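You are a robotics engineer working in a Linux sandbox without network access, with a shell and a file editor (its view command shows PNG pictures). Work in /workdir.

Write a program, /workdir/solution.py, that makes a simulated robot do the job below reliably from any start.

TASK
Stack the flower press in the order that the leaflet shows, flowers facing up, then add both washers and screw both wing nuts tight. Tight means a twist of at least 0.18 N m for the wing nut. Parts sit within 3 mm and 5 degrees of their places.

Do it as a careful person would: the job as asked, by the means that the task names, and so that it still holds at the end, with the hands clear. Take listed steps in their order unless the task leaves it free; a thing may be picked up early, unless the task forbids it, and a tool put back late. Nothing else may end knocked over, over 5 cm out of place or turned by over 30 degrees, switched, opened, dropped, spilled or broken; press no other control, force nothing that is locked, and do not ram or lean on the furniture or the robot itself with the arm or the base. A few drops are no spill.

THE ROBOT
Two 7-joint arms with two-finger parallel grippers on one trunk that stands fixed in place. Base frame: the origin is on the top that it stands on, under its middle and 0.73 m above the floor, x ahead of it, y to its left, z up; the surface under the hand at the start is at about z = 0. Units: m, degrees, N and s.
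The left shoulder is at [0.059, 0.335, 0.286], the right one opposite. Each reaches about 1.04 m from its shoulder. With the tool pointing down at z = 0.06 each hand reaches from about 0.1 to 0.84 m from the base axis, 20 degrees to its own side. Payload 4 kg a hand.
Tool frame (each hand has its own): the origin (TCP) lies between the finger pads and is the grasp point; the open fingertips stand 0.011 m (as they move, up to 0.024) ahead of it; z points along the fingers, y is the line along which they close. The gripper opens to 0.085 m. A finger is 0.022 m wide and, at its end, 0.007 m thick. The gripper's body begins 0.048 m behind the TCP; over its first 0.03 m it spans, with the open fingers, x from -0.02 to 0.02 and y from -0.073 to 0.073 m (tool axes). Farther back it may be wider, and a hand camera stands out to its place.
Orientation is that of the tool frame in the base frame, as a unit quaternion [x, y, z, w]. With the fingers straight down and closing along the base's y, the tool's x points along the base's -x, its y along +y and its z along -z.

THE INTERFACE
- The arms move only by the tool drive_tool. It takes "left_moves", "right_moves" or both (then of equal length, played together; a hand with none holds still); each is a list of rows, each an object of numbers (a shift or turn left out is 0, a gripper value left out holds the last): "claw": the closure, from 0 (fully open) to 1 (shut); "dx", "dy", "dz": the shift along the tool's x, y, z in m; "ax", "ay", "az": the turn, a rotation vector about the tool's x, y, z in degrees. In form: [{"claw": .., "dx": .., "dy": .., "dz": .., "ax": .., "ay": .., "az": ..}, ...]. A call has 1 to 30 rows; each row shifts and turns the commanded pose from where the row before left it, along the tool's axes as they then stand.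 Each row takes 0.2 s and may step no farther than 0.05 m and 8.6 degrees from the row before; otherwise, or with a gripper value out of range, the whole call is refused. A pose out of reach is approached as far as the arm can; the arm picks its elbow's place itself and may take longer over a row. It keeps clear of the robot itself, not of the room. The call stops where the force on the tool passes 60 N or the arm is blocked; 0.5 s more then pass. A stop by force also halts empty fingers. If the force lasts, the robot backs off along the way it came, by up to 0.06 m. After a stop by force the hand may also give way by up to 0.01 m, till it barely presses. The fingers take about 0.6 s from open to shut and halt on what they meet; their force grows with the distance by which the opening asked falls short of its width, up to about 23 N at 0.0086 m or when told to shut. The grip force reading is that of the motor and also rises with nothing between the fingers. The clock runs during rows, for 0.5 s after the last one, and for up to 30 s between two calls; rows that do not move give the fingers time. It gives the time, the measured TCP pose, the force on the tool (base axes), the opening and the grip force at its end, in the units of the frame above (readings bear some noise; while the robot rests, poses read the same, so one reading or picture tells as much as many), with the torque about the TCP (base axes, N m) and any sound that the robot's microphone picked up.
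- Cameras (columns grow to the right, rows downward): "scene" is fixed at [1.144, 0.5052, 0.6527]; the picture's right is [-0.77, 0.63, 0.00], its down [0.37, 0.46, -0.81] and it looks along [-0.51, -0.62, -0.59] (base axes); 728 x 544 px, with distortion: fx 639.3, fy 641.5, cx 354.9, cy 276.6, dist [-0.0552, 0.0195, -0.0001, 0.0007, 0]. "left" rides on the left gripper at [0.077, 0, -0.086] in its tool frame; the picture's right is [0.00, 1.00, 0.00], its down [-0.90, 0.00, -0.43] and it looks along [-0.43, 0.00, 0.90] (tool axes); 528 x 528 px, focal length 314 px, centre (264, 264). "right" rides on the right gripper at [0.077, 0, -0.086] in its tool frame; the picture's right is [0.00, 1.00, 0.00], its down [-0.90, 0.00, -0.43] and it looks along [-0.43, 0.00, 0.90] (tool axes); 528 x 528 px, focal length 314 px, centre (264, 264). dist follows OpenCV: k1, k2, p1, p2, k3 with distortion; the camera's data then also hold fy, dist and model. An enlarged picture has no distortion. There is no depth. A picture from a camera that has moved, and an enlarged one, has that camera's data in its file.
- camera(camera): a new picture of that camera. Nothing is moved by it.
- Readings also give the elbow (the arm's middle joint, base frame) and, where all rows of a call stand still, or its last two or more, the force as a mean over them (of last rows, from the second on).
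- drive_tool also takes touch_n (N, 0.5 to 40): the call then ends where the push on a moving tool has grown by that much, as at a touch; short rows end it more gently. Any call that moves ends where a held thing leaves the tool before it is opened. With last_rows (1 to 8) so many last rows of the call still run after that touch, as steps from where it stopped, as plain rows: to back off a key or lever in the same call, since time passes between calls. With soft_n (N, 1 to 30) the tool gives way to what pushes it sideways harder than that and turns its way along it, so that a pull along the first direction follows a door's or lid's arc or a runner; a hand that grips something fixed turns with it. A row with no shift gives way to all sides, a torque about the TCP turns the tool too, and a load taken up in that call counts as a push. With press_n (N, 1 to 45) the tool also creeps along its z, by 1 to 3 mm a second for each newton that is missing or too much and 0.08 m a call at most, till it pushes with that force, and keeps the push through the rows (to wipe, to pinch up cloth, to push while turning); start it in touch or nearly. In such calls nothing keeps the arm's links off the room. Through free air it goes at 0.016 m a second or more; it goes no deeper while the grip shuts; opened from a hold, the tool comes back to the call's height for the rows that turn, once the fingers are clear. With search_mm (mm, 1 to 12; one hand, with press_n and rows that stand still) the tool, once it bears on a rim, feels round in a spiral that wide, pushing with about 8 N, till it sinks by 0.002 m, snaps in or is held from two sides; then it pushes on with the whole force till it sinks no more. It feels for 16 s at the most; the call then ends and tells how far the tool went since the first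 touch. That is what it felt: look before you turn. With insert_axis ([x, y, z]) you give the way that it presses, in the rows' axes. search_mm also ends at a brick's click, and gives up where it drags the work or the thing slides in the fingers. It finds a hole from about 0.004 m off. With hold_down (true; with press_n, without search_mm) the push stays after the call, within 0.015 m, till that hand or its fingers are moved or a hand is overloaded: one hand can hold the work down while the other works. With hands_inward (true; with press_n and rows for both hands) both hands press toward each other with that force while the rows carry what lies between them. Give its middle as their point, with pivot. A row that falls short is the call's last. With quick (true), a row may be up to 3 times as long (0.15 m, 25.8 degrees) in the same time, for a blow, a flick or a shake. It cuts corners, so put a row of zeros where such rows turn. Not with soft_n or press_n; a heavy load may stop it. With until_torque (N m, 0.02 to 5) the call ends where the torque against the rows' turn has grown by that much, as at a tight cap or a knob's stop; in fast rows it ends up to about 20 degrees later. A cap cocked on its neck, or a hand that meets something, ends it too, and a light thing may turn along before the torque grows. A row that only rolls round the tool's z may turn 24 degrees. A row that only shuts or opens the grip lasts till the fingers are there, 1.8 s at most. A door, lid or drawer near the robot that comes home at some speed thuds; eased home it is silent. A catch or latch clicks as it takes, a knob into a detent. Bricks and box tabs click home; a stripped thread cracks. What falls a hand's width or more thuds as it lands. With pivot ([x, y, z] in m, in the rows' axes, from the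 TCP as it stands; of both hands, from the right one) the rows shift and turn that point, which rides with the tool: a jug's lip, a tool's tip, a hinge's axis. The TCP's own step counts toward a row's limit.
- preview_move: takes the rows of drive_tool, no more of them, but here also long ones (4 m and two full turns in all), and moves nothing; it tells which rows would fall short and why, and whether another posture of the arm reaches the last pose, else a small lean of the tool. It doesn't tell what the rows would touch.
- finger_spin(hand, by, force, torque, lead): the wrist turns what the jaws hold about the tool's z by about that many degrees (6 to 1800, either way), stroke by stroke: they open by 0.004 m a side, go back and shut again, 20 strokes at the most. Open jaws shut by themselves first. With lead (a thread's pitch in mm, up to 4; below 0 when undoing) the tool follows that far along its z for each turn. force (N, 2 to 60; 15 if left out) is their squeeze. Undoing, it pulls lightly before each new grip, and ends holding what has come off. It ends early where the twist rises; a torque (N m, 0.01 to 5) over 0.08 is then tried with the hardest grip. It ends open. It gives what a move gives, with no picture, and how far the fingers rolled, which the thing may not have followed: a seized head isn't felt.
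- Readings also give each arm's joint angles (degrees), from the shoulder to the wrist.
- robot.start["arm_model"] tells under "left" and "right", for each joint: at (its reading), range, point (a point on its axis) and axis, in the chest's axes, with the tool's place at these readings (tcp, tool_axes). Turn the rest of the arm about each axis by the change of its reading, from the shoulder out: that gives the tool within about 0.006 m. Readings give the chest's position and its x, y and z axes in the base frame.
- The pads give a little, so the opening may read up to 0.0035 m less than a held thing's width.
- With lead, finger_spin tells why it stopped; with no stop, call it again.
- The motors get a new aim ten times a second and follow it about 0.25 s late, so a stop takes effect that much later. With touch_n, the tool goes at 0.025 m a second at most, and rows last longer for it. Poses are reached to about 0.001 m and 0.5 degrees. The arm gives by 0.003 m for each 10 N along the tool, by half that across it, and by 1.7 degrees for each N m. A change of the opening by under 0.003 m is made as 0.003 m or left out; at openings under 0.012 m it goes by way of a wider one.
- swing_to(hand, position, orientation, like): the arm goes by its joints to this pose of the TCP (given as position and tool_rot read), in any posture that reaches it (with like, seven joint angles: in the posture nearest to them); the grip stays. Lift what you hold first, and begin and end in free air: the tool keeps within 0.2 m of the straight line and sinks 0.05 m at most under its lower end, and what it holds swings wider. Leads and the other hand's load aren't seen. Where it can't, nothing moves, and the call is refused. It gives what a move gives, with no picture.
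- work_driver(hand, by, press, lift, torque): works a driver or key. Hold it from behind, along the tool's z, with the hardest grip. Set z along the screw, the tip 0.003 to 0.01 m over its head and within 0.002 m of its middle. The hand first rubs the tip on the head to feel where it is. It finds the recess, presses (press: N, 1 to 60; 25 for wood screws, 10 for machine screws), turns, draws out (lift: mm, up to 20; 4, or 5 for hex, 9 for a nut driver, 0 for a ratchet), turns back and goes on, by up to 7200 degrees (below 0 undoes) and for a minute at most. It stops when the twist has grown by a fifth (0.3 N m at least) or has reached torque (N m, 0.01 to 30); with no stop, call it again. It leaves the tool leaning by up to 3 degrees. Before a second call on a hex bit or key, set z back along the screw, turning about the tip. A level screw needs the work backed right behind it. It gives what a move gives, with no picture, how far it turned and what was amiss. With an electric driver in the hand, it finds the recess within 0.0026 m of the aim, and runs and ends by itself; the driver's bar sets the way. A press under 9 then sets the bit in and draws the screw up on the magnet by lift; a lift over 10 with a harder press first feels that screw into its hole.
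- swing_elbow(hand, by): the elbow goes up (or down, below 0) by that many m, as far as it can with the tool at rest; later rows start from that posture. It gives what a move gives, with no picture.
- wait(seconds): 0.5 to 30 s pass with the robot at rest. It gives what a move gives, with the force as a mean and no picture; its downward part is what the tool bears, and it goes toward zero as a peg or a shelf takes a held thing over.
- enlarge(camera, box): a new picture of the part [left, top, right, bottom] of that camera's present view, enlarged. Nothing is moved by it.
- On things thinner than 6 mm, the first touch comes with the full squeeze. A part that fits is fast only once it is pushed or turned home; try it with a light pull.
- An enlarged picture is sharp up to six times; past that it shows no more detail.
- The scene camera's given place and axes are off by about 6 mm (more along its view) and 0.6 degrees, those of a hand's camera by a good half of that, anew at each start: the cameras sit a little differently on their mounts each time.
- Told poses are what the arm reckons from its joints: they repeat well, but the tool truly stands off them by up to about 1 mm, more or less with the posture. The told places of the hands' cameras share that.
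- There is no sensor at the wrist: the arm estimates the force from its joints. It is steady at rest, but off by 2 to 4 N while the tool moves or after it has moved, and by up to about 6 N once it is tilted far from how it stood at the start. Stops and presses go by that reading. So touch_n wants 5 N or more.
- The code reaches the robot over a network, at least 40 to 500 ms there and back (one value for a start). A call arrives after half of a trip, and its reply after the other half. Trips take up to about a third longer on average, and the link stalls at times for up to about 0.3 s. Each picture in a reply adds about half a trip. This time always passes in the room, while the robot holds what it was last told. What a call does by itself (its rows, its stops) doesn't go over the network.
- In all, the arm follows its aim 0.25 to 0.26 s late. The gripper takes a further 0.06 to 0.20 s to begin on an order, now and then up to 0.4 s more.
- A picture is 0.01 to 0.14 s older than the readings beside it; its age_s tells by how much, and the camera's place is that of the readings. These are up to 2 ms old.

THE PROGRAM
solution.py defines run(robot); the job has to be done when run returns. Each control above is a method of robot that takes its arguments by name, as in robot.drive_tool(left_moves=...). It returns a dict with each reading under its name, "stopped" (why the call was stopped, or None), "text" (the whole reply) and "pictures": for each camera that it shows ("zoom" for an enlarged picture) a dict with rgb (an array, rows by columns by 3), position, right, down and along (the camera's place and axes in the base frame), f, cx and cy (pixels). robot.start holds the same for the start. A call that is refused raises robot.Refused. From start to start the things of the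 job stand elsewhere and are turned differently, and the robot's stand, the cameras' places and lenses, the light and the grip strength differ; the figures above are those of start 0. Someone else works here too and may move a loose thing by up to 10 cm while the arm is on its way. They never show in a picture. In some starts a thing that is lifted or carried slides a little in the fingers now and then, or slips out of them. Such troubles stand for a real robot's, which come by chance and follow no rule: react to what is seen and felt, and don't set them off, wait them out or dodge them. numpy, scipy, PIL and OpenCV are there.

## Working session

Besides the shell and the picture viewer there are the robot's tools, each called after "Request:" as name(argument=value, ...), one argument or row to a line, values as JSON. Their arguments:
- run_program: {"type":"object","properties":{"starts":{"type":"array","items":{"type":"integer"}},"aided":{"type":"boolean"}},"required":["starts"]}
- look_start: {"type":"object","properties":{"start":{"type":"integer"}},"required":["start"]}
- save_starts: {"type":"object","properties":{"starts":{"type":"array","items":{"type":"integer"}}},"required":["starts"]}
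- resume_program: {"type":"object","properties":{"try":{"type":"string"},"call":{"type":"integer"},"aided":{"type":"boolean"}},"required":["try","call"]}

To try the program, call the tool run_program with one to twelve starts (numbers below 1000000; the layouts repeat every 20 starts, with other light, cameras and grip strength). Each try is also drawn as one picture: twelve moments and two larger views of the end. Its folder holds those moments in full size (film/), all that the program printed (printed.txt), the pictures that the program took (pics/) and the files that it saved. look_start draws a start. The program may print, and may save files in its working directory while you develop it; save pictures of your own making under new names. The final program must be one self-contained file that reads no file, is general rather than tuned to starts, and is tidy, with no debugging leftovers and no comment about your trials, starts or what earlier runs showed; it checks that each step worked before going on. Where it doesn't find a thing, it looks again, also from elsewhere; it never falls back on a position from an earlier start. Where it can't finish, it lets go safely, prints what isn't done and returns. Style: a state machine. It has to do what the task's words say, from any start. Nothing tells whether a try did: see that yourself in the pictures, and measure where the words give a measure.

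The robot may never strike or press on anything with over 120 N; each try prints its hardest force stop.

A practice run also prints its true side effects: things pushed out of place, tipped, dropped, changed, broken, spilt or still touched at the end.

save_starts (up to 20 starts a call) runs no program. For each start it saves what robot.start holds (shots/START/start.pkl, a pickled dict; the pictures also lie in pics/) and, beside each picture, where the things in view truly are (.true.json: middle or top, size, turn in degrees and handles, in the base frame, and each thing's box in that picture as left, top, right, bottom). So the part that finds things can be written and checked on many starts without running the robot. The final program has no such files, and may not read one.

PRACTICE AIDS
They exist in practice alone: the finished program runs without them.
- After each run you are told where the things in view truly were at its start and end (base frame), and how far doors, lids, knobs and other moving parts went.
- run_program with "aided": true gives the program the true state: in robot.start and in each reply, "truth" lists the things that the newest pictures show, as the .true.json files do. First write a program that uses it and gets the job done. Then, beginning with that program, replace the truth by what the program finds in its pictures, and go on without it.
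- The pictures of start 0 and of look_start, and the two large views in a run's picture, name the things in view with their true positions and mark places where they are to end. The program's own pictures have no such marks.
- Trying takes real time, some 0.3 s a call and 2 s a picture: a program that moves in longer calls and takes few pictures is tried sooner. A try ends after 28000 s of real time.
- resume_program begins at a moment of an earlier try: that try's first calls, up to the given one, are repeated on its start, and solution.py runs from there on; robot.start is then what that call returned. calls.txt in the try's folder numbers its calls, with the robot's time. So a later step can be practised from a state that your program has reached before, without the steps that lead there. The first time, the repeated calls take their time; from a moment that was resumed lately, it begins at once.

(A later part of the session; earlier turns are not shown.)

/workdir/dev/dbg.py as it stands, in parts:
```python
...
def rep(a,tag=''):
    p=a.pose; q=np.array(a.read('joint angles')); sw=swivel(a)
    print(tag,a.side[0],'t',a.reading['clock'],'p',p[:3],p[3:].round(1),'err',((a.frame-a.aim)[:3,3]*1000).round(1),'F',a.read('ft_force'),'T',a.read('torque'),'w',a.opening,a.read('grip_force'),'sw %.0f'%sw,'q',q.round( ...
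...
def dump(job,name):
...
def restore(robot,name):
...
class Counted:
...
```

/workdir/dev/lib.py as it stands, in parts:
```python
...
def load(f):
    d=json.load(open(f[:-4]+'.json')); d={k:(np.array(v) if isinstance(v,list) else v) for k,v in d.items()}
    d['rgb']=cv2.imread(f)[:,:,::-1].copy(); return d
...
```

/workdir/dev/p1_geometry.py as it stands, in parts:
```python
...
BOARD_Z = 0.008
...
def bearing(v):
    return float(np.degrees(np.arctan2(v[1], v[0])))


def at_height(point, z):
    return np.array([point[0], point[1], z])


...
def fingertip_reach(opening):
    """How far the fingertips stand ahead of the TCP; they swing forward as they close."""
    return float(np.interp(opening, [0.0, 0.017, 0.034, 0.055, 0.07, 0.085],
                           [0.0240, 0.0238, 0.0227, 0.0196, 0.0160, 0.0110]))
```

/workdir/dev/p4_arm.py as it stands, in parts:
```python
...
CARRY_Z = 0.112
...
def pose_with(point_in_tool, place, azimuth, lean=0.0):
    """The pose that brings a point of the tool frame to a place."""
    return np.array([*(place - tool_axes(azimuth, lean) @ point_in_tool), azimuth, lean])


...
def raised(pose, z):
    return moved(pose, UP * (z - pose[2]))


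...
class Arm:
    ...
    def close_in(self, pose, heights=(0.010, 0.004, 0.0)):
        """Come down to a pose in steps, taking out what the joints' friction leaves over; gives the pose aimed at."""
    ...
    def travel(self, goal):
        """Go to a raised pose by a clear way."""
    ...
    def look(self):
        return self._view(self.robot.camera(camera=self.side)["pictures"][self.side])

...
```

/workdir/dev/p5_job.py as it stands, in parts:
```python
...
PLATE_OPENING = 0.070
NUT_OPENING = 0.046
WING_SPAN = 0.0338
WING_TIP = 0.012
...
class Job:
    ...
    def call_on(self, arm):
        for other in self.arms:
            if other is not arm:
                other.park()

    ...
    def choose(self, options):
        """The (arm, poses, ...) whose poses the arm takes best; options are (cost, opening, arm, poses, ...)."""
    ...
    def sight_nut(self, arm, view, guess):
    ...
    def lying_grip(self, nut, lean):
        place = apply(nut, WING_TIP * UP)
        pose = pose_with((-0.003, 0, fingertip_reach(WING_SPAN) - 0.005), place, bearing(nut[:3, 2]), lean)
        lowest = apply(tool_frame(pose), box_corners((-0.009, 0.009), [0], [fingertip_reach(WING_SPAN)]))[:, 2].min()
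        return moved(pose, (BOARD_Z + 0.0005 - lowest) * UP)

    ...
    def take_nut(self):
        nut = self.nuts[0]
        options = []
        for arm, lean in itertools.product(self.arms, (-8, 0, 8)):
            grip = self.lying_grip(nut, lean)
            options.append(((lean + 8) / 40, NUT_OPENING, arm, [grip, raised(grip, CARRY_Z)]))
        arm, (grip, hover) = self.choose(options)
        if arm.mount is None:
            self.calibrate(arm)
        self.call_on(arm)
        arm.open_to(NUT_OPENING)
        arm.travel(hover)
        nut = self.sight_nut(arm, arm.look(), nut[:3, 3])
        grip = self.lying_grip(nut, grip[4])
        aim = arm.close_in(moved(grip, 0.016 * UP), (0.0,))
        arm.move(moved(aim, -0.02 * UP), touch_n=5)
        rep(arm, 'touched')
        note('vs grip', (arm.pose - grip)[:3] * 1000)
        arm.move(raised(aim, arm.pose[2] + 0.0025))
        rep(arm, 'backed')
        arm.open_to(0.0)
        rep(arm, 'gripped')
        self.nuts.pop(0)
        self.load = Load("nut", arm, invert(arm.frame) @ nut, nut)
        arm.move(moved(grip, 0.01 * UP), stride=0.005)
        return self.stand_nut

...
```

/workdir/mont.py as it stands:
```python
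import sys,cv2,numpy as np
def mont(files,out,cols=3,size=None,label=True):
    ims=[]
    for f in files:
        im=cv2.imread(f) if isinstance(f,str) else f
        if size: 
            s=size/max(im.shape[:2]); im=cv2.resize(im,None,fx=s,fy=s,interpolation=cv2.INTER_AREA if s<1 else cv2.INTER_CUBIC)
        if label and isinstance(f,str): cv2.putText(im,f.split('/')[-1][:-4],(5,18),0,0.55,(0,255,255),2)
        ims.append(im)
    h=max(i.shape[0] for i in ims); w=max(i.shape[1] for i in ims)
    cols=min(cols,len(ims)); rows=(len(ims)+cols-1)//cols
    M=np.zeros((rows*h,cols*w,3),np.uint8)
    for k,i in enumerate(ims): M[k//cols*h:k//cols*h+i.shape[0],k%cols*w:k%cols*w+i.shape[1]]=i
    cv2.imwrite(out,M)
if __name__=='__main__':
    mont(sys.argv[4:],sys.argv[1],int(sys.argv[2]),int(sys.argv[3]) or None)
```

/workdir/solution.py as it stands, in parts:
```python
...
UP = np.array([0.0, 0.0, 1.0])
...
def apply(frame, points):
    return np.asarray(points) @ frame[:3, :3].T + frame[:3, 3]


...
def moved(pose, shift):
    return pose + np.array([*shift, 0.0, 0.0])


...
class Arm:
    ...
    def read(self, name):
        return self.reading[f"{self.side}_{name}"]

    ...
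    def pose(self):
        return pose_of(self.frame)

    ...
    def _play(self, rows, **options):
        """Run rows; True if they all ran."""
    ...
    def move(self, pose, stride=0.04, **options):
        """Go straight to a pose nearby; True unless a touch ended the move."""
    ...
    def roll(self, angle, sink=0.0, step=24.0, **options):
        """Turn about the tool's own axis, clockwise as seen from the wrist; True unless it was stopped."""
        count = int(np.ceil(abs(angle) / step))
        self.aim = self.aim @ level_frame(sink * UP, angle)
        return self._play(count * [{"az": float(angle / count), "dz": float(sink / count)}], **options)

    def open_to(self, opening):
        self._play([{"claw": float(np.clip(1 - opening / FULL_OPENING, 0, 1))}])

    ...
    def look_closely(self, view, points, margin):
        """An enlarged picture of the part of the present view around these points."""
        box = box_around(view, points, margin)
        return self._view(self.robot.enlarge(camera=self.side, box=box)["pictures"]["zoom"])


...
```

View /workdir/v/a.png

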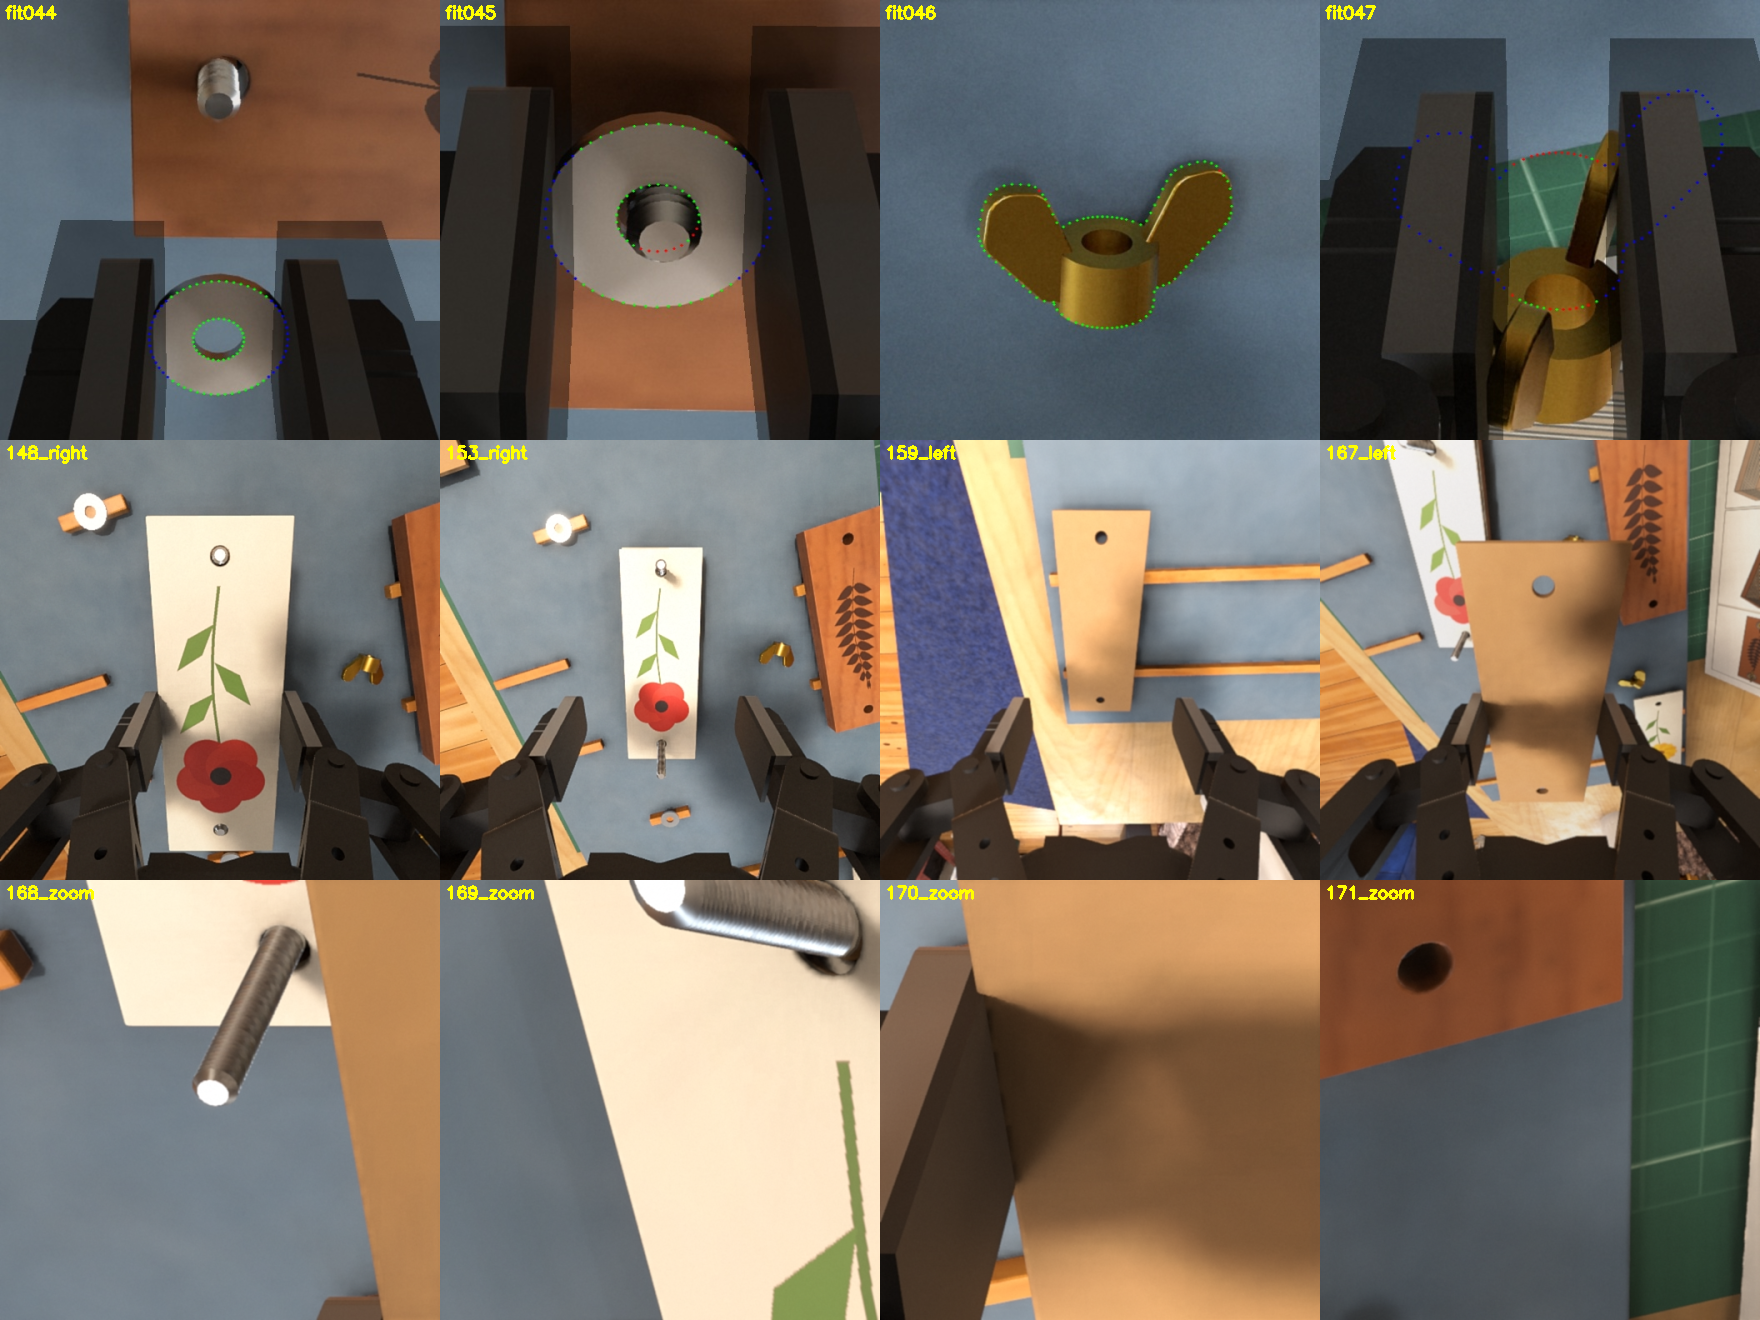

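```bash
cd /workdir && cat build.sh && cat > emb.sh <<'E'
#!/bin/bash
# emb.sh pickle -> dev/_emb.py
python - "$1" <<'P'
import sys,base64,zlib
b=base64.b64encode(zlib.compress(open(sys.argv[1],'rb').read())).decode()
open('/workdir/dev/_emb.py','w').write("import base64,zlib\nopen('emb.pkl','wb').write(zlib.decompress(base64.b64decode('%s')))\n"%b)
print(len(b))
P
E
chmod +x emb.sh && ./emb.sh runs/009_start1/job345.pkl
python - <<'E'
import re
s=open('dev/p5_job.py').read()
s=s.replace("NUT_OPENING = 0.046","NUT_OPENING = 0.042")
s=s.replace("for arm, lean in itertools.product(self.arms, (-8, 0, 8)):\n            grip = self.lying_grip(nut, lean)\n            options.append(((lean + 8) / 40,","for arm, lean in itertools.product(self.arms, (0,)):\n            grip = self.lying_grip(nut, lean)\n            options.append(((lean + 8) / 40,")
s=s.replace("arm.pose[2] + 0.0025","arm.pose[2] + 0.0005")
open('dev/p5_job.py','w').write(s)
E
cat > dev/e5.py <<'E'
def run(robot):
    robot=Counted(robot); job=restore(robot,'emb.pkl')
    state=job.take_nut
    while state:
        print('STATE',state.__name__,'call',robot.n,flush=True); dump(job,'job%d.pkl'%robot.n)
        state=state()
        if job.load: rep(job.load.arm,'after')
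    print('END call',robot.n); dump(job,'job%d.pkl'%robot.n)
    arm=job.load.arm; view=job.view
    def zoom(): arm.look_closely(view, apply(view.tool @ job.load.frame, 0.004 * UP), 0.022)
    def truth():
        for t in robot.last.get('truth',[]):
            if 'nut' in t['name'] or 'base' in t['name']: print('    ',{k:v for k,v in t.items() if k not in('box',)})
    zoom(); truth()
    arm.move(moved(job.aim,-0.008*UP),touch_n=5); rep(arm,'touch'); zoom(); truth()
    arm._play([{}]*4,press_n=6); rep(arm,'press'); zoom(); truth()
    arm.roll(180,step=15,press_n=6); rep(arm,'rolled'); print(arm.reading['text']); zoom(); truth()
    arm.aim=arm.frame
    arm.open_to(NUT_OPENING); rep(arm,'open'); zoom(); truth()
    dump(job,'job%d.pkl'%robot.n)
E
./build.sh dev/dbg.py dev/_emb.py dev/e5.py; python -c "import ast;ast.parse(open('solution.py').read())"
```

```text
#!/bin/sh
cd /workdir; cat dev/p[0-9]*.py "$@" > solution.py; python3 -m py_compile solution.py
5456
```

Request:
resume_program(
  try="009_start1",
  call=345,
  aided=true,
)

```text
start 1: the program crashed; ended at 524 s after 25 calls; force stops 0; side effects: none; picture: runs/010_start1/film.png
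truly, at the start (base frame, m): press base middle [0.548, 0.053, 0.041], turned 135.0 degrees; cardboard spacer middle [0.829, -0.048, 0.017], turned 133.0 degrees; fern blotter middle [0.387, 0.274, 0.016], turned 136.0 degrees; cardboard spacer middle [0.327, 0.214, 0.017], turned 134.0 degrees; poppy blotter middle [0.769, -0.108, 0.016], turned 133.0 degrees; cardboard spacer middle [0.709, -0.168, 0.017], turned 136.0 degrees; marigold blotter middle [0.267, 0.154, 0.016], turned 134.0 degrees; cardboard spacer middle [0.447, 0.334, 0.017], turned 133.0 degrees; lavender blotter middle [0.649, -0.228, 0.016], turned 136.0 degrees; cardboard spacer middle [0.638, 0.143, 0.017], turned 134.0 degrees; press lid middle [0.46, -0.015, 0.021], turned 134.0 degrees; washer middle [0.686, 0.0, 0.016], turned 135.0 degrees; washer middle [0.495, 0.191, 0.016], turned 135.0 degrees; wing nut middle [0.579, -0.119, 0.015], turned 120.0 degrees; wing nut middle [0.432, 0.098, 0.015], turned 96.0 degrees; flower press leaflet middle [0.314, -0.117, 0.133], turned 133.0 degrees
truly, at the end (base frame, m): press base middle [0.548, 0.053, 0.041], turned 135.0 degrees; cardboard spacer middle [0.548, 0.053, 0.049], turned 135.0 degrees; fern blotter middle [0.548, 0.053, 0.027], turned 135.0 degrees; cardboard spacer middle [0.549, 0.053, 0.024], turned 135.0 degrees; poppy blotter middle [0.548, 0.053, 0.033], turned 135.0 degrees; cardboard spacer middle [0.547, 0.053, 0.03], turned 135.0 degrees; marigold blotter middle [0.548, 0.053, 0.04], turned 135.0 degrees; cardboard spacer middle [0.547, 0.053, 0.043], turned 135.0 degrees; lavender blotter middle [0.548, 0.053, 0.046], turned 135.0 degrees; cardboard spacer middle [0.548, 0.053, 0.037], turned 135.0 degrees;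 press lid middle [0.548, 0.054, 0.057], turned 135.0 degrees; washer middle [0.501, 0.1, 0.064], turned 142.0 degrees; washer middle [0.595, 0.006, 0.064], turned 135.0 degrees; wing nut middle [0.647, -0.107, 0.015], turned -175.0 degrees; wing nut middle [0.432, 0.096, 0.015], turned 96.0 degrees; blue project board middle [0.548, 0.053, 0.008], turned 135.0 degrees
STATE take_nut call 0
   nut [ 0.579 -0.121  0.014] 120.129 89.777 0.31 0.931
   close_in 0.0 [ 0.554 -0.842  0.513] [0.038 0.081]
   close_in 0.0 [-0.146  1.058  0.013] [0.038 0.081]
   close_in 0.0 [ 0.054 -0.542 -0.187] [0.038 0.081]
touched r t 501.1 p [ 0.5843 -0.1178  0.03  ] [30.  -0.1] err [0. 0. 0.] F [-1.6, -2.2, 0.4] T [0.3, -0.28, -0.08] w 0.0421 0.1 sw 37 q [  1.  60. -42.  79.  43.  58. -22.] stopped in row 1 (right hand): the force on the tool changed by as much as was asked; the 
   vs grip [ 0.046  0.342 -1.213]
backed r t 502.1 p [ 0.5845 -0.1178  0.0301] [30.  -0.1] err [-0.1  0.2 -0.4] F [-1.4, -2.2, 0.0] T [0.32, -0.29, -0.06] w 0.0421 0.0 sw 37 q [  1.  60. -42.  79.  43.  58. -22.] 
gripped r t 503.7 p [ 0.5879 -0.1191  0.0368] [29.9  0.6] err [ 3.3 -1.1  6.3] F [0.2, -3.5, 10.4] T [0.1, -0.19, 0.02] w 0.0129 22.4 sw 36 q [  1.  59. -42.  79.  44.  58. -22.] 
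after r t 505.1 p [ 0.5845 -0.1183  0.0413] [30.   0.4] err [ 0.2 -0.2  0.1] F [0.5, -2.8, -0.8] T [0.17, 0.08, -0.08] w 0.0129 23.2 sw 36 q [  1.  58. -43.  79.  43.  59. -22.] 
STATE stand_nut call 12
   in hand [-0.029 -0.802  0.669] [14.382 -4.287 -2.952] 0.0
   stand at [ 0.657 -0.051  0.04  90.    58.   ] 47.408
set down r t 513.4 p [ 0.6577 -0.0504  0.0359] [89.9 58. ] err [0.4 0.4 0.1] F [-2.8, -1.2, 0.6] T [0.16, -0.1, -0.21] w 0.0 16.8 sw 87 q [-26.  96. -82.  69.  38.  48.  73.] 
   vs plan [ 0.433  0.412 -3.871]
STATE lift_nut call 22
Traceback (most recent call last):
  File "solution.py", line 1473, in run
    state=state()
  File "solution.py", line 1371, in lift_nut
    nut = self.sight_nut(arm, arm.look(), nut[:3, 3])
  File "solution.py", line 1279, in sight_nut
    raise Setback("the nut is not where it was")
<run_path>.Setback: the nut is not where it was
```

```bash
cd /workdir; ls runs/010_start1 runs/010_start1/pics; cat runs/010_start1/calls.txt | tail -28; python mont.py v/a.png 3 600 runs/010_start1/fit00*.jpg $(ls runs/010_start1/pics/*zoom.png | tail -4)
```

```text
runs/010_start1:
calls.txt
emb.pkl
film
film.png
fit001.jpg
fit002.jpg
job0.pkl
job12.pkl
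job22.pkl
pics
printed.txt
solution.py

runs/010_start1/pics:
390_zoom.json
390_zoom.png
395_right.json
395_right.png
396_zoom.json
396_zoom.png
405_right.json
405_right.png
406_zoom.json
406_zoom.png
410_zoom.json
410_zoom.png
413_zoom.json
413_zoom.png
417_right.json
417_right.png
343 482.7 s drive_tool
344 483.1 s camera
345 483.6 s enlarge
346 488.4 s drive_tool
347 489.7 s drive_tool
348 493.7 s drive_tool
349 494.0 s camera
350 494.8 s enlarge
351 497.1 s drive_tool
352 498.1 s drive_tool
353 499.1 s drive_tool
354 501.1 s drive_tool
355 502.1 s drive_tool
356 503.7 s drive_tool
357 505.1 s drive_tool
358 506.3 s drive_tool
359 506.6 s camera
360 507.0 s enlarge
361 510.8 s drive_tool
362 512.1 s drive_tool
363 513.4 s drive_tool
364 513.7 s enlarge
365 515.2 s drive_tool
366 515.6 s enlarge
367 516.9 s drive_tool
368 518.1 s drive_tool
369 523.8 s drive_tool
370 524.1 s camera
```

View /workdir/v/a.png

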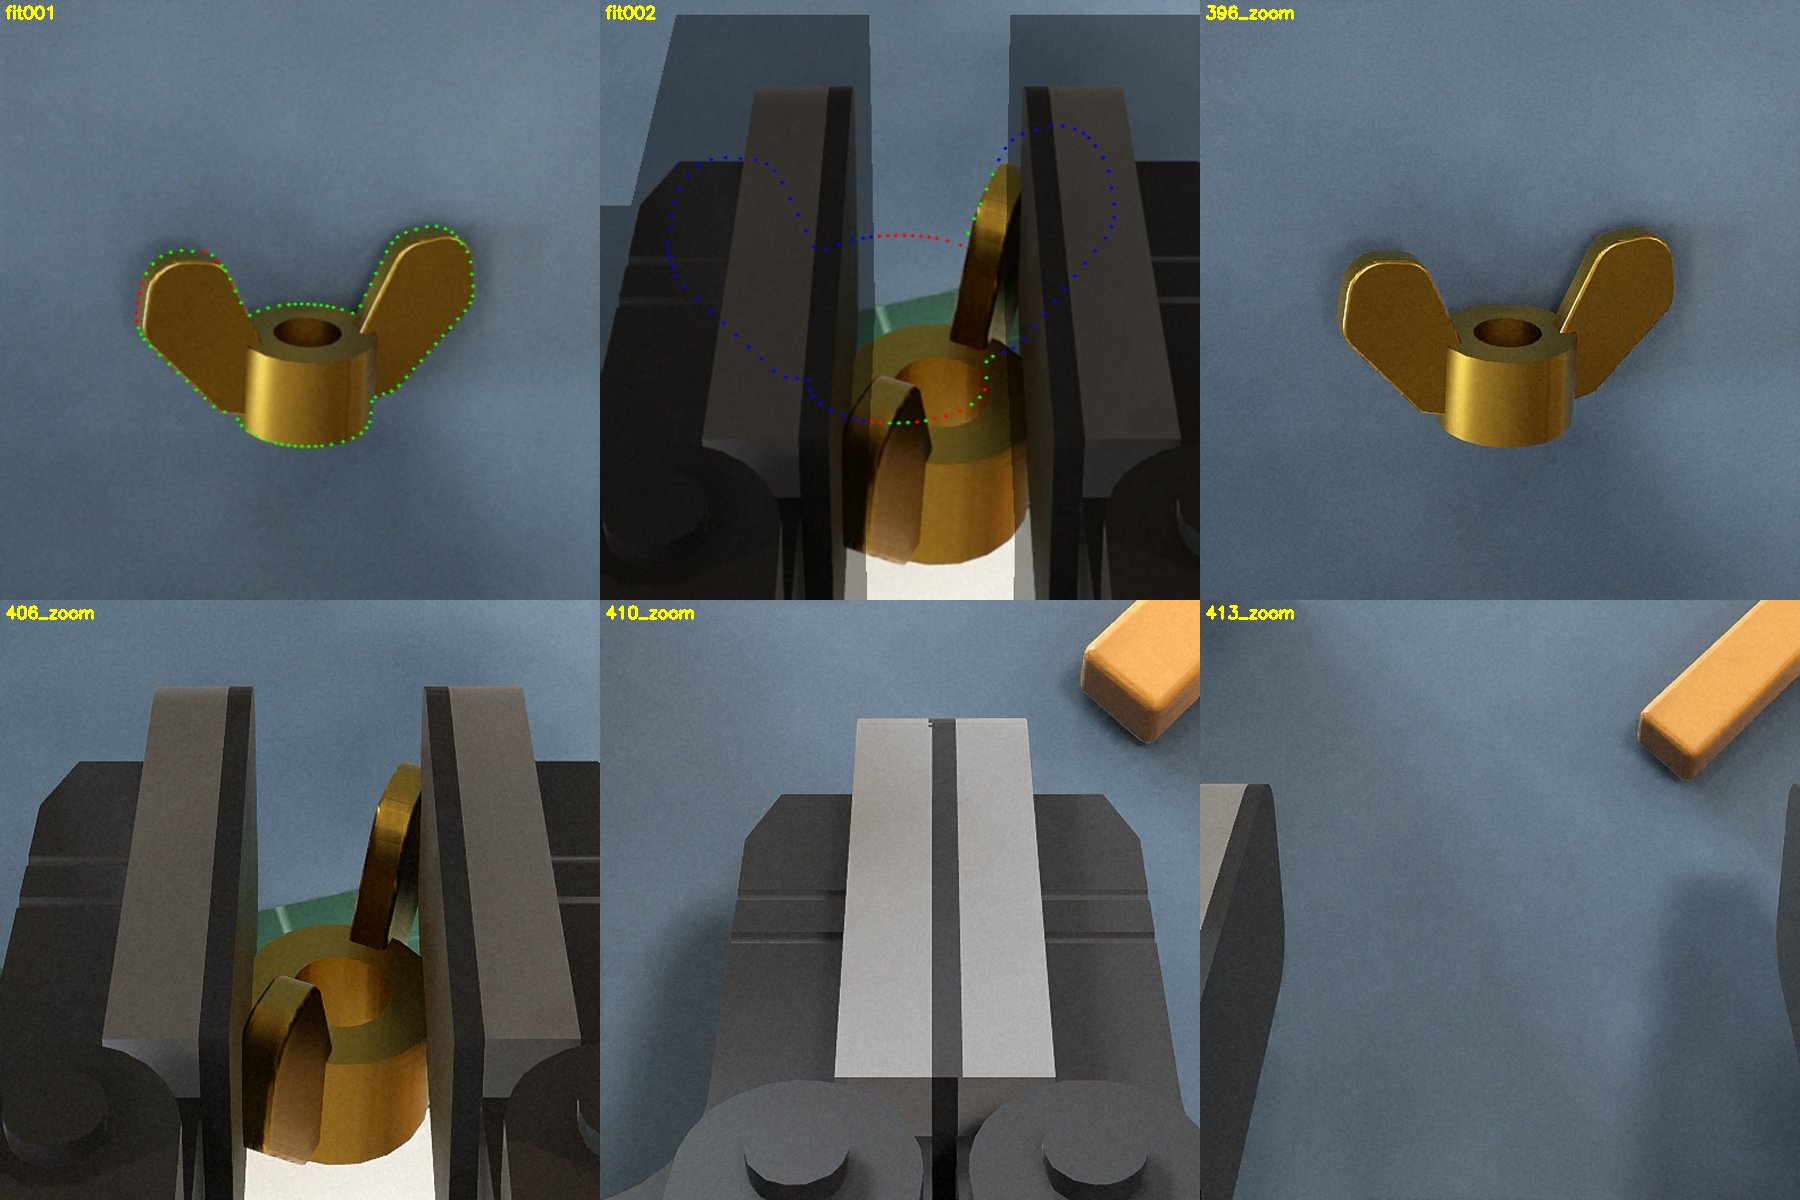

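```bash
cd /workdir && cat > dev/e5.py <<'E'
def run(robot):
    robot=Counted(robot); job=restore(robot,'emb.pkl')
    def truth():
        for t in robot.last.get('truth',[]):
            if 'nut' in t['name']: print('    ',{k:v for k,v in t.items() if k not in('box',)})
    for nut in job.nuts:
        def lying_grip(nut,turn):
            return pose_with((0.006*(1 if turn==0 else -1),0,fingertip_reach(0.034)),at_height(apply(nut,WING_TIP*UP),BOARD_Z+0.0005),bearing(nut[:3,2])+turn)
        options=[(turn/1000,NUT_OPENING,arm,[lying_grip(nut,turn),raised(lying_grip(nut,turn),CARRY_Z)],turn) for arm in job.arms for turn in (0,180)]
        arm,(grip,hover),turn=job.choose(options)
        job.call_on(arm)
        arm.open_to(NUT_OPENING); arm.travel(hover)
        nut=job.sight_nut(arm,arm.look(),nut[:3,3]); truth()
        grip=lying_grip(nut,turn)
        aim=arm.close_in(moved(grip,0.016*UP),(0.0,))
        arm.move(moved(aim,-0.016*UP),touch_n=5); rep(arm,'down')
        view=arm.look()
        def zoom(): arm.look_closely(view, apply(view.tool,(0,0,0.012)), 0.03); truth()
        for w in (0.030,0.022,0.017):
            arm.open_to(w); rep(arm,'w%.3f'%w); zoom()
        robot.wait(seconds=1); zoom()
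        arm.open_to(0); rep(arm,'shut'); zoom()
        arm.aim=arm.frame; arm.move(moved(arm.pose,0.002*UP)); rep(arm,'eased')
        arm.open_to(0.017); rep(arm,'loose'); zoom()
        arm.open_to(NUT_OPENING); zoom()
        arm.move(hover); arm.look(); truth()
E
./build.sh dev/dbg.py dev/_emb.py dev/e5.py
```

```text
(no output)
```

Request:
resume_program(
  try="009_start1",
  call=345,
  aided=true,
)

```text
start 1: the program ran to its end; ended at 545 s after 53 calls; force stops 0; side effects: none; picture: runs/011_start1/film.png
truly, at the start (base frame, m): press base middle [0.548, 0.053, 0.041], turned 135.0 degrees; cardboard spacer middle [0.829, -0.048, 0.017], turned 133.0 degrees; fern blotter middle [0.387, 0.274, 0.016], turned 136.0 degrees; cardboard spacer middle [0.327, 0.214, 0.017], turned 134.0 degrees; poppy blotter middle [0.769, -0.108, 0.016], turned 133.0 degrees; cardboard spacer middle [0.709, -0.168, 0.017], turned 136.0 degrees; marigold blotter middle [0.267, 0.154, 0.016], turned 134.0 degrees; cardboard spacer middle [0.447, 0.334, 0.017], turned 133.0 degrees; lavender blotter middle [0.649, -0.228, 0.016], turned 136.0 degrees; cardboard spacer middle [0.638, 0.143, 0.017], turned 134.0 degrees; press lid middle [0.46, -0.015, 0.021], turned 134.0 degrees; washer middle [0.686, 0.0, 0.016], turned 135.0 degrees; washer middle [0.495, 0.191, 0.016], turned 135.0 degrees; wing nut middle [0.579, -0.119, 0.015], turned 120.0 degrees; wing nut middle [0.432, 0.098, 0.015], turned 96.0 degrees; flower press leaflet middle [0.314, -0.117, 0.133], turned 133.0 degrees
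truly, at the end (base frame, m): press base middle [0.548, 0.053, 0.041], turned 135.0 degrees; cardboard spacer middle [0.548, 0.053, 0.049], turned 135.0 degrees; fern blotter middle [0.548, 0.053, 0.027], turned 135.0 degrees; cardboard spacer middle [0.549, 0.053, 0.024], turned 135.0 degrees; poppy blotter middle [0.548, 0.053, 0.033], turned 135.0 degrees; cardboard spacer middle [0.547, 0.053, 0.03], turned 135.0 degrees; marigold blotter middle [0.548, 0.053, 0.04], turned 135.0 degrees; cardboard spacer middle [0.547, 0.053, 0.043], turned 135.0 degrees; lavender blotter middle [0.548, 0.053, 0.046], turned 135.0 degrees; cardboard spacer middle [0.548, 0.053, 0.037], turned 135.0 degrees; press lid middle [0.548, 0.054, 0.057], turned 135.0 degrees; washer middle [0.501, 0.1, 0.064], turned 142.0 degrees; washer middle [0.595, 0.006, 0.064], turned 135.0 degrees; wing nut middle [0.561, -0.127, 0.017], turned 175.0 degrees; wing nut middle [0.415, 0.093, 0.017], turned 166.0 degrees; blue project board middle [0.548, 0.053, 0.008], turned 135.0 degrees
019], 'yaw': 134.0, 'tilt': 58, 'foot_top_z': [-0.001, 0.038]}
w0.017 r t 533.7 p [0.4303 0.0949 0.0337] [5.3 0.2] err [-0.1  0.1  0. ] F [0.2, -2.5, 1.0] T [0.34, 0.15, -0.04] w 0.0168 0.2 sw 31 q [ 30.  57. -37.  79.  38.  56. -70.] 
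     {'name': 'wing nut', 'centre': [0.561, -0.127, 0.017], 'size': [0.034, 0.014, 0.019], 'yaw': 175.0, 'tilt': 0, 'foot_top_z': [0.008, 0.027]}
     {'name': 'wing nut', 'centre': [0.425, 0.094, 0.019], 'size': [0.034, 0.014, 0.019], 'yaw': 151.0, 'tilt': 51, 'foot_top_z': [-0.001, 0.039]}
     {'name': 'wing nut', 'centre': [0.561, -0.127, 0.017], 'size': [0.034, 0.014, 0.019], 'yaw': 175.0, 'tilt': 0, 'foot_top_z': [0.008, 0.027]}
     {'name': 'wing nut', 'centre': [0.425, 0.094, 0.019], 'size': [0.034, 0.014, 0.019], 'yaw': 150.0, 'tilt': 51, 'foot_top_z': [-0.001, 0.039]}
shut r t 537.8 p [0.4303 0.0949 0.0338] [5.3 0.2] err [-0.1  0.1  0.1] F [0.3, -2.2, 1.2] T [0.31, 0.13, -0.01] w 0.0129 23.7 sw 31 q [ 30.  57. -37.  79.  38.  56. -70.] 
     {'name': 'wing nut', 'centre': [0.561, -0.127, 0.017], 'size': [0.034, 0.014, 0.019], 'yaw': 175.0, 'tilt': 0, 'foot_top_z': [0.008, 0.027]}
     {'name': 'wing nut', 'centre': [0.425, 0.095, 0.02], 'size': [0.034, 0.014, 0.019], 'yaw': 160.0, 'tilt': 47, 'foot_top_z': [0.0, 0.039]}
eased r t 539.3 p [0.4303 0.0945 0.0363] [5.3 0.2] err [ 0.  -0.4  0.5] F [0.4, -2.7, 0.3] T [0.32, 0.04, -0.07] w 0.0129 22.6 sw 31 q [ 30.  57. -37.  80.  37.  56. -70.] 
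loose r t 541.0 p [0.4303 0.0945 0.036 ] [5.3 0.2] err [ 0.  -0.4  0.2] F [0.5, -2.7, 0.4] T [0.3, 0.09, -0.08] w 0.0173 0.1 sw 31 q [ 30.  57. -37.  79.  37.  56. -70.] 
     {'name': 'wing nut', 'centre': [0.561, -0.127, 0.017], 'size': [0.034, 0.014, 0.019], 'yaw': 175.0, 'tilt': 0, 'foot_top_z': [0.008, 0.027]}
     {'name': 'wing nut', 'centre': [0.415, 0.093, 0.017], 'size': [0.034, 0.014, 0.019], 'yaw': 166.0, 'tilt': 0, 'foot_top_z': [0.008, 0.027]}
     {'name': 'wing nut', 'centre': [0.561, -0.127, 0.017], 'size': [0.034, 0.014, 0.019], 'yaw': 175.0, 'tilt': 0, 'foot_top_z': [0.008, 0.027]}
     {'name': 'wing nut', 'centre': [0.415, 0.093, 0.017], 'size': [0.034, 0.014, 0.019], 'yaw': 166.0, 'tilt': 0, 'foot_top_z': [0.008, 0.027]}
     {'name': 'wing nut', 'centre': [0.561, -0.127, 0.017], 'size': [0.034, 0.014, 0.019], 'yaw': 175.0, 'tilt': 0, 'foot_top_z': [0.008, 0.027]}
     {'name': 'wing nut', 'centre': [0.415, 0.093, 0.017], 'size': [0.034, 0.014, 0.019], 'yaw': 166.0, 'tilt': 0, 'foot_top_z': [0.008, 0.027]}
```

```bash
cd /workdir; grep -v "0.43\b.*zzz" runs/011_start1/printed.txt | sed "s/'size': \[[^]]*\], //; s/{'name': 'wing nut', //" | cut -c1-170; python mont.py v/a.png 6 330 $(ls runs/011_start1/pics/*zoom.png | tail -16)
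```

```text
   nut [ 0.579 -0.122  0.015] 119.239 88.208 0.393 0.864
     'centre': [0.58, -0.121, 0.015], 'yaw': 120.0, 'tilt': 90, 'foot_top_z': [0.003, 0.026]}
   close_in 0.0 [-0.045 -0.841  0.   ] [-0.128  0.194]
   close_in 0.0 [0.355 0.459 0.1  ] [-0.128  0.194]
   close_in 0.0 [ 0.055  0.859 -0.6  ] [ 0.345 -0.445]
down r t 500.2 p [ 0.5768 -0.1234  0.0315] [28.1  0.3] err [ 0.2 -0.2  0.2] F [-1.2, -0.8, 0.4] T [0.09, -0.07, -0.13] w 0.0421 0.0 sw 36 q [ -0.  58. -42.  81.  44.  56.
w0.030 r t 502.0 p [ 0.5774 -0.123   0.0335] [28.1  0.5] err [0.8 0.2 2.2] F [-0.8, -1.8, 1.6] T [0.01, 0.01, -0.05] w 0.0304 1.5 sw 36 q [ -0.  58. -42.  82.  44.  56. -
     'centre': [0.58, -0.122, 0.016], 'yaw': 118.0, 'tilt': 90, 'foot_top_z': [0.003, 0.029]}
w0.022 r t 503.8 p [ 0.5782 -0.1246  0.0355] [28.   0.6] err [ 1.6 -1.4  4.2] F [-1.1, -3.2, 6.1] T [0.03, -0.31, -0.14] w 0.0221 2.2 sw 36 q [ -0.  58. -42.  81.  43.  5
     'centre': [0.582, -0.124, 0.021], 'yaw': 118.0, 'tilt': 90, 'foot_top_z': [0.004, 0.038]}
w0.017 r t 505.5 p [ 0.5797 -0.1263  0.0359] [27.9  0.8] err [ 3.1 -3.1  4.6] F [1.2, -6.3, 5.1] T [0.02, -0.19, -0.12] w 0.0152 3.1 sw 36 q [ -0.  58. -42.  81.  44.  57
     'centre': [0.583, -0.126, 0.024], 'yaw': 117.0, 'tilt': 90, 'foot_top_z': [0.006, 0.042]}
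     'centre': [0.583, -0.125, 0.024], 'yaw': 117.0, 'tilt': 90, 'foot_top_z': [0.006, 0.042]}
shut r t 509.8 p [ 0.5785 -0.1248  0.0343] [28.2  0.7] err [ 1.9 -1.6  3. ] F [2.2, -4.6, 2.7] T [0.06, 0.1, -0.22] w 0.0129 22.1 sw 36 q [ -0.  58. -42.  82.  43.  56. -
     'centre': [0.581, -0.123, 0.024], 'yaw': 119.0, 'tilt': 89, 'foot_top_z': [0.006, 0.043]}
eased r t 511.3 p [ 0.5767 -0.123   0.0341] [28.4  0.5] err [-1.8  1.8 -2.2] F [0.5, -4.4, 0.3] T [0.34, -0.11, -0.11] w 0.0129 22.4 sw 36 q [ -0.  58. -42.  81.  43.  57
loose r t 512.7 p [ 0.5769 -0.1233  0.033 ] [28.4  0.4] err [-1.6  1.5 -3.3] F [-0.1, -3.3, -1.6] T [0.51, 0.09, -0.09] w 0.0168 0.1 sw 36 q [ -0.  58. -42.  81.  43.  57
     'centre': [0.561, -0.127, 0.017], 'yaw': 175.0, 'tilt': 0, 'foot_top_z': [0.008, 0.027]}
     'centre': [0.561, -0.127, 0.017], 'yaw': 175.0, 'tilt': 0, 'foot_top_z': [0.008, 0.027]}
     'centre': [0.561, -0.127, 0.017], 'yaw': 175.0, 'tilt': 0, 'foot_top_z': [0.008, 0.027]}
   nut [0.432 0.095 0.015] 95.576 89.973 0.315 0.952
     'centre': [0.561, -0.127, 0.017], 'yaw': 175.0, 'tilt': 0, 'foot_top_z': [0.008, 0.027]}
     'centre': [0.432, 0.096, 0.015], 'yaw': 96.0, 'tilt': 90, 'foot_top_z': [0.003, 0.026]}
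   close_in 0.0 [ 2.426 -1.219  2.2  ] [-0.162  0.452]
   close_in 0.0 [ 0.726 -0.319  0.6  ] [0.295 0.011]
   close_in 0.0 [-0.574  0.081  0.6  ] [-0.163  0.011]
down r t 526.5 p [0.4294 0.0957 0.0311] [ 5.7 -0. ] err [-2.2  1.7 -2.3] F [0.2, -2.2, -1.1] T [0.36, -0.09, 0.03] w 0.0416 0.0 sw 31 q [ 30.  58. -37.  79.  38.  56. -70
w0.030 r t 529.4 p [0.4302 0.0952 0.034 ] [5.6 0.1] err [0. 0. 0.] F [-0.1, -1.5, -0.4] T [0.1, -0.08, -0.02] w 0.0304 0.2 sw 31 q [ 30.  57. -37.  79.  38.  56. -70.] st
     'centre': [0.561, -0.127, 0.017], 'yaw': 175.0, 'tilt': 0, 'foot_top_z': [0.008, 0.027]}
     'centre': [0.433, 0.096, 0.017], 'yaw': 96.0, 'tilt': 76, 'foot_top_z': [0.001, 0.033]}
w0.022 r t 531.7 p [0.4304 0.0948 0.0337] [5.3 0.2] err [0. 0. 0.] F [1.1, -2.4, 1.0] T [0.27, 0.32, 0.01] w 0.0221 0.0 sw 31 q [ 30.  57. -37.  79.  38.  56. -70.] stopp
     'centre': [0.561, -0.127, 0.017], 'yaw': 175.0, 'tilt': 0, 'foot_top_z': [0.008, 0.027]}
     'centre': [0.427, 0.094, 0.019], 'yaw': 134.0, 'tilt': 58, 'foot_top_z': [-0.001, 0.038]}
w0.017 r t 533.7 p [0.4303 0.0949 0.0337] [5.3 0.2] err [-0.1  0.1  0. ] F [0.2, -2.5, 1.0] T [0.34, 0.15, -0.04] w 0.0168 0.2 sw 31 q [ 30.  57. -37.  79.  38.  56. -70.
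     'centre': [0.561, -0.127, 0.017], 'yaw': 175.0, 'tilt': 0, 'foot_top_z': [0.008, 0.027]}
     'centre': [0.425, 0.094, 0.019], 'yaw': 151.0, 'tilt': 51, 'foot_top_z': [-0.001, 0.039]}
     'centre': [0.561, -0.127, 0.017], 'yaw': 175.0, 'tilt': 0, 'foot_top_z': [0.008, 0.027]}
     'centre': [0.425, 0.094, 0.019], 'yaw': 150.0, 'tilt': 51, 'foot_top_z': [-0.001, 0.039]}
shut r t 537.8 p [0.4303 0.0949 0.0338] [5.3 0.2] err [-0.1  0.1  0.1] F [0.3, -2.2, 1.2] T [0.31, 0.13, -0.01] w 0.0129 23.7 sw 31 q [ 30.  57. -37.  79.  38.  56. -70.]
     'centre': [0.561, -0.127, 0.017], 'yaw': 175.0, 'tilt': 0, 'foot_top_z': [0.008, 0.027]}
     'centre': [0.425, 0.095, 0.02], 'yaw': 160.0, 'tilt': 47, 'foot_top_z': [0.0, 0.039]}
eased r t 539.3 p [0.4303 0.0945 0.0363] [5.3 0.2] err [ 0.  -0.4  0.5] F [0.4, -2.7, 0.3] T [0.32, 0.04, -0.07] w 0.0129 22.6 sw 31 q [ 30.  57. -37.  80.  37.  56. -70.
loose r t 541.0 p [0.4303 0.0945 0.036 ] [5.3 0.2] err [ 0.  -0.4  0.2] F [0.5, -2.7, 0.4] T [0.3, 0.09, -0.08] w 0.0173 0.1 sw 31 q [ 30.  57. -37.  79.  37.  56. -70.] 
     'centre': [0.561, -0.127, 0.017], 'yaw': 175.0, 'tilt': 0, 'foot_top_z': [0.008, 0.027]}
     'centre': [0.415, 0.093, 0.017], 'yaw': 166.0, 'tilt': 0, 'foot_top_z': [0.008, 0.027]}
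     'centre': [0.561, -0.127, 0.017], 'yaw': 175.0, 'tilt': 0, 'foot_top_z': [0.008, 0.027]}
     'centre': [0.415, 0.093, 0.017], 'yaw': 166.0, 'tilt': 0, 'foot_top_z': [0.008, 0.027]}
     'centre': [0.561, -0.127, 0.017], 'yaw': 175.0, 'tilt': 0, 'foot_top_z': [0.008, 0.027]}
     'centre': [0.415, 0.093, 0.017], 'yaw': 166.0, 'tilt': 0, 'foot_top_z': [0.008, 0.027]}
```

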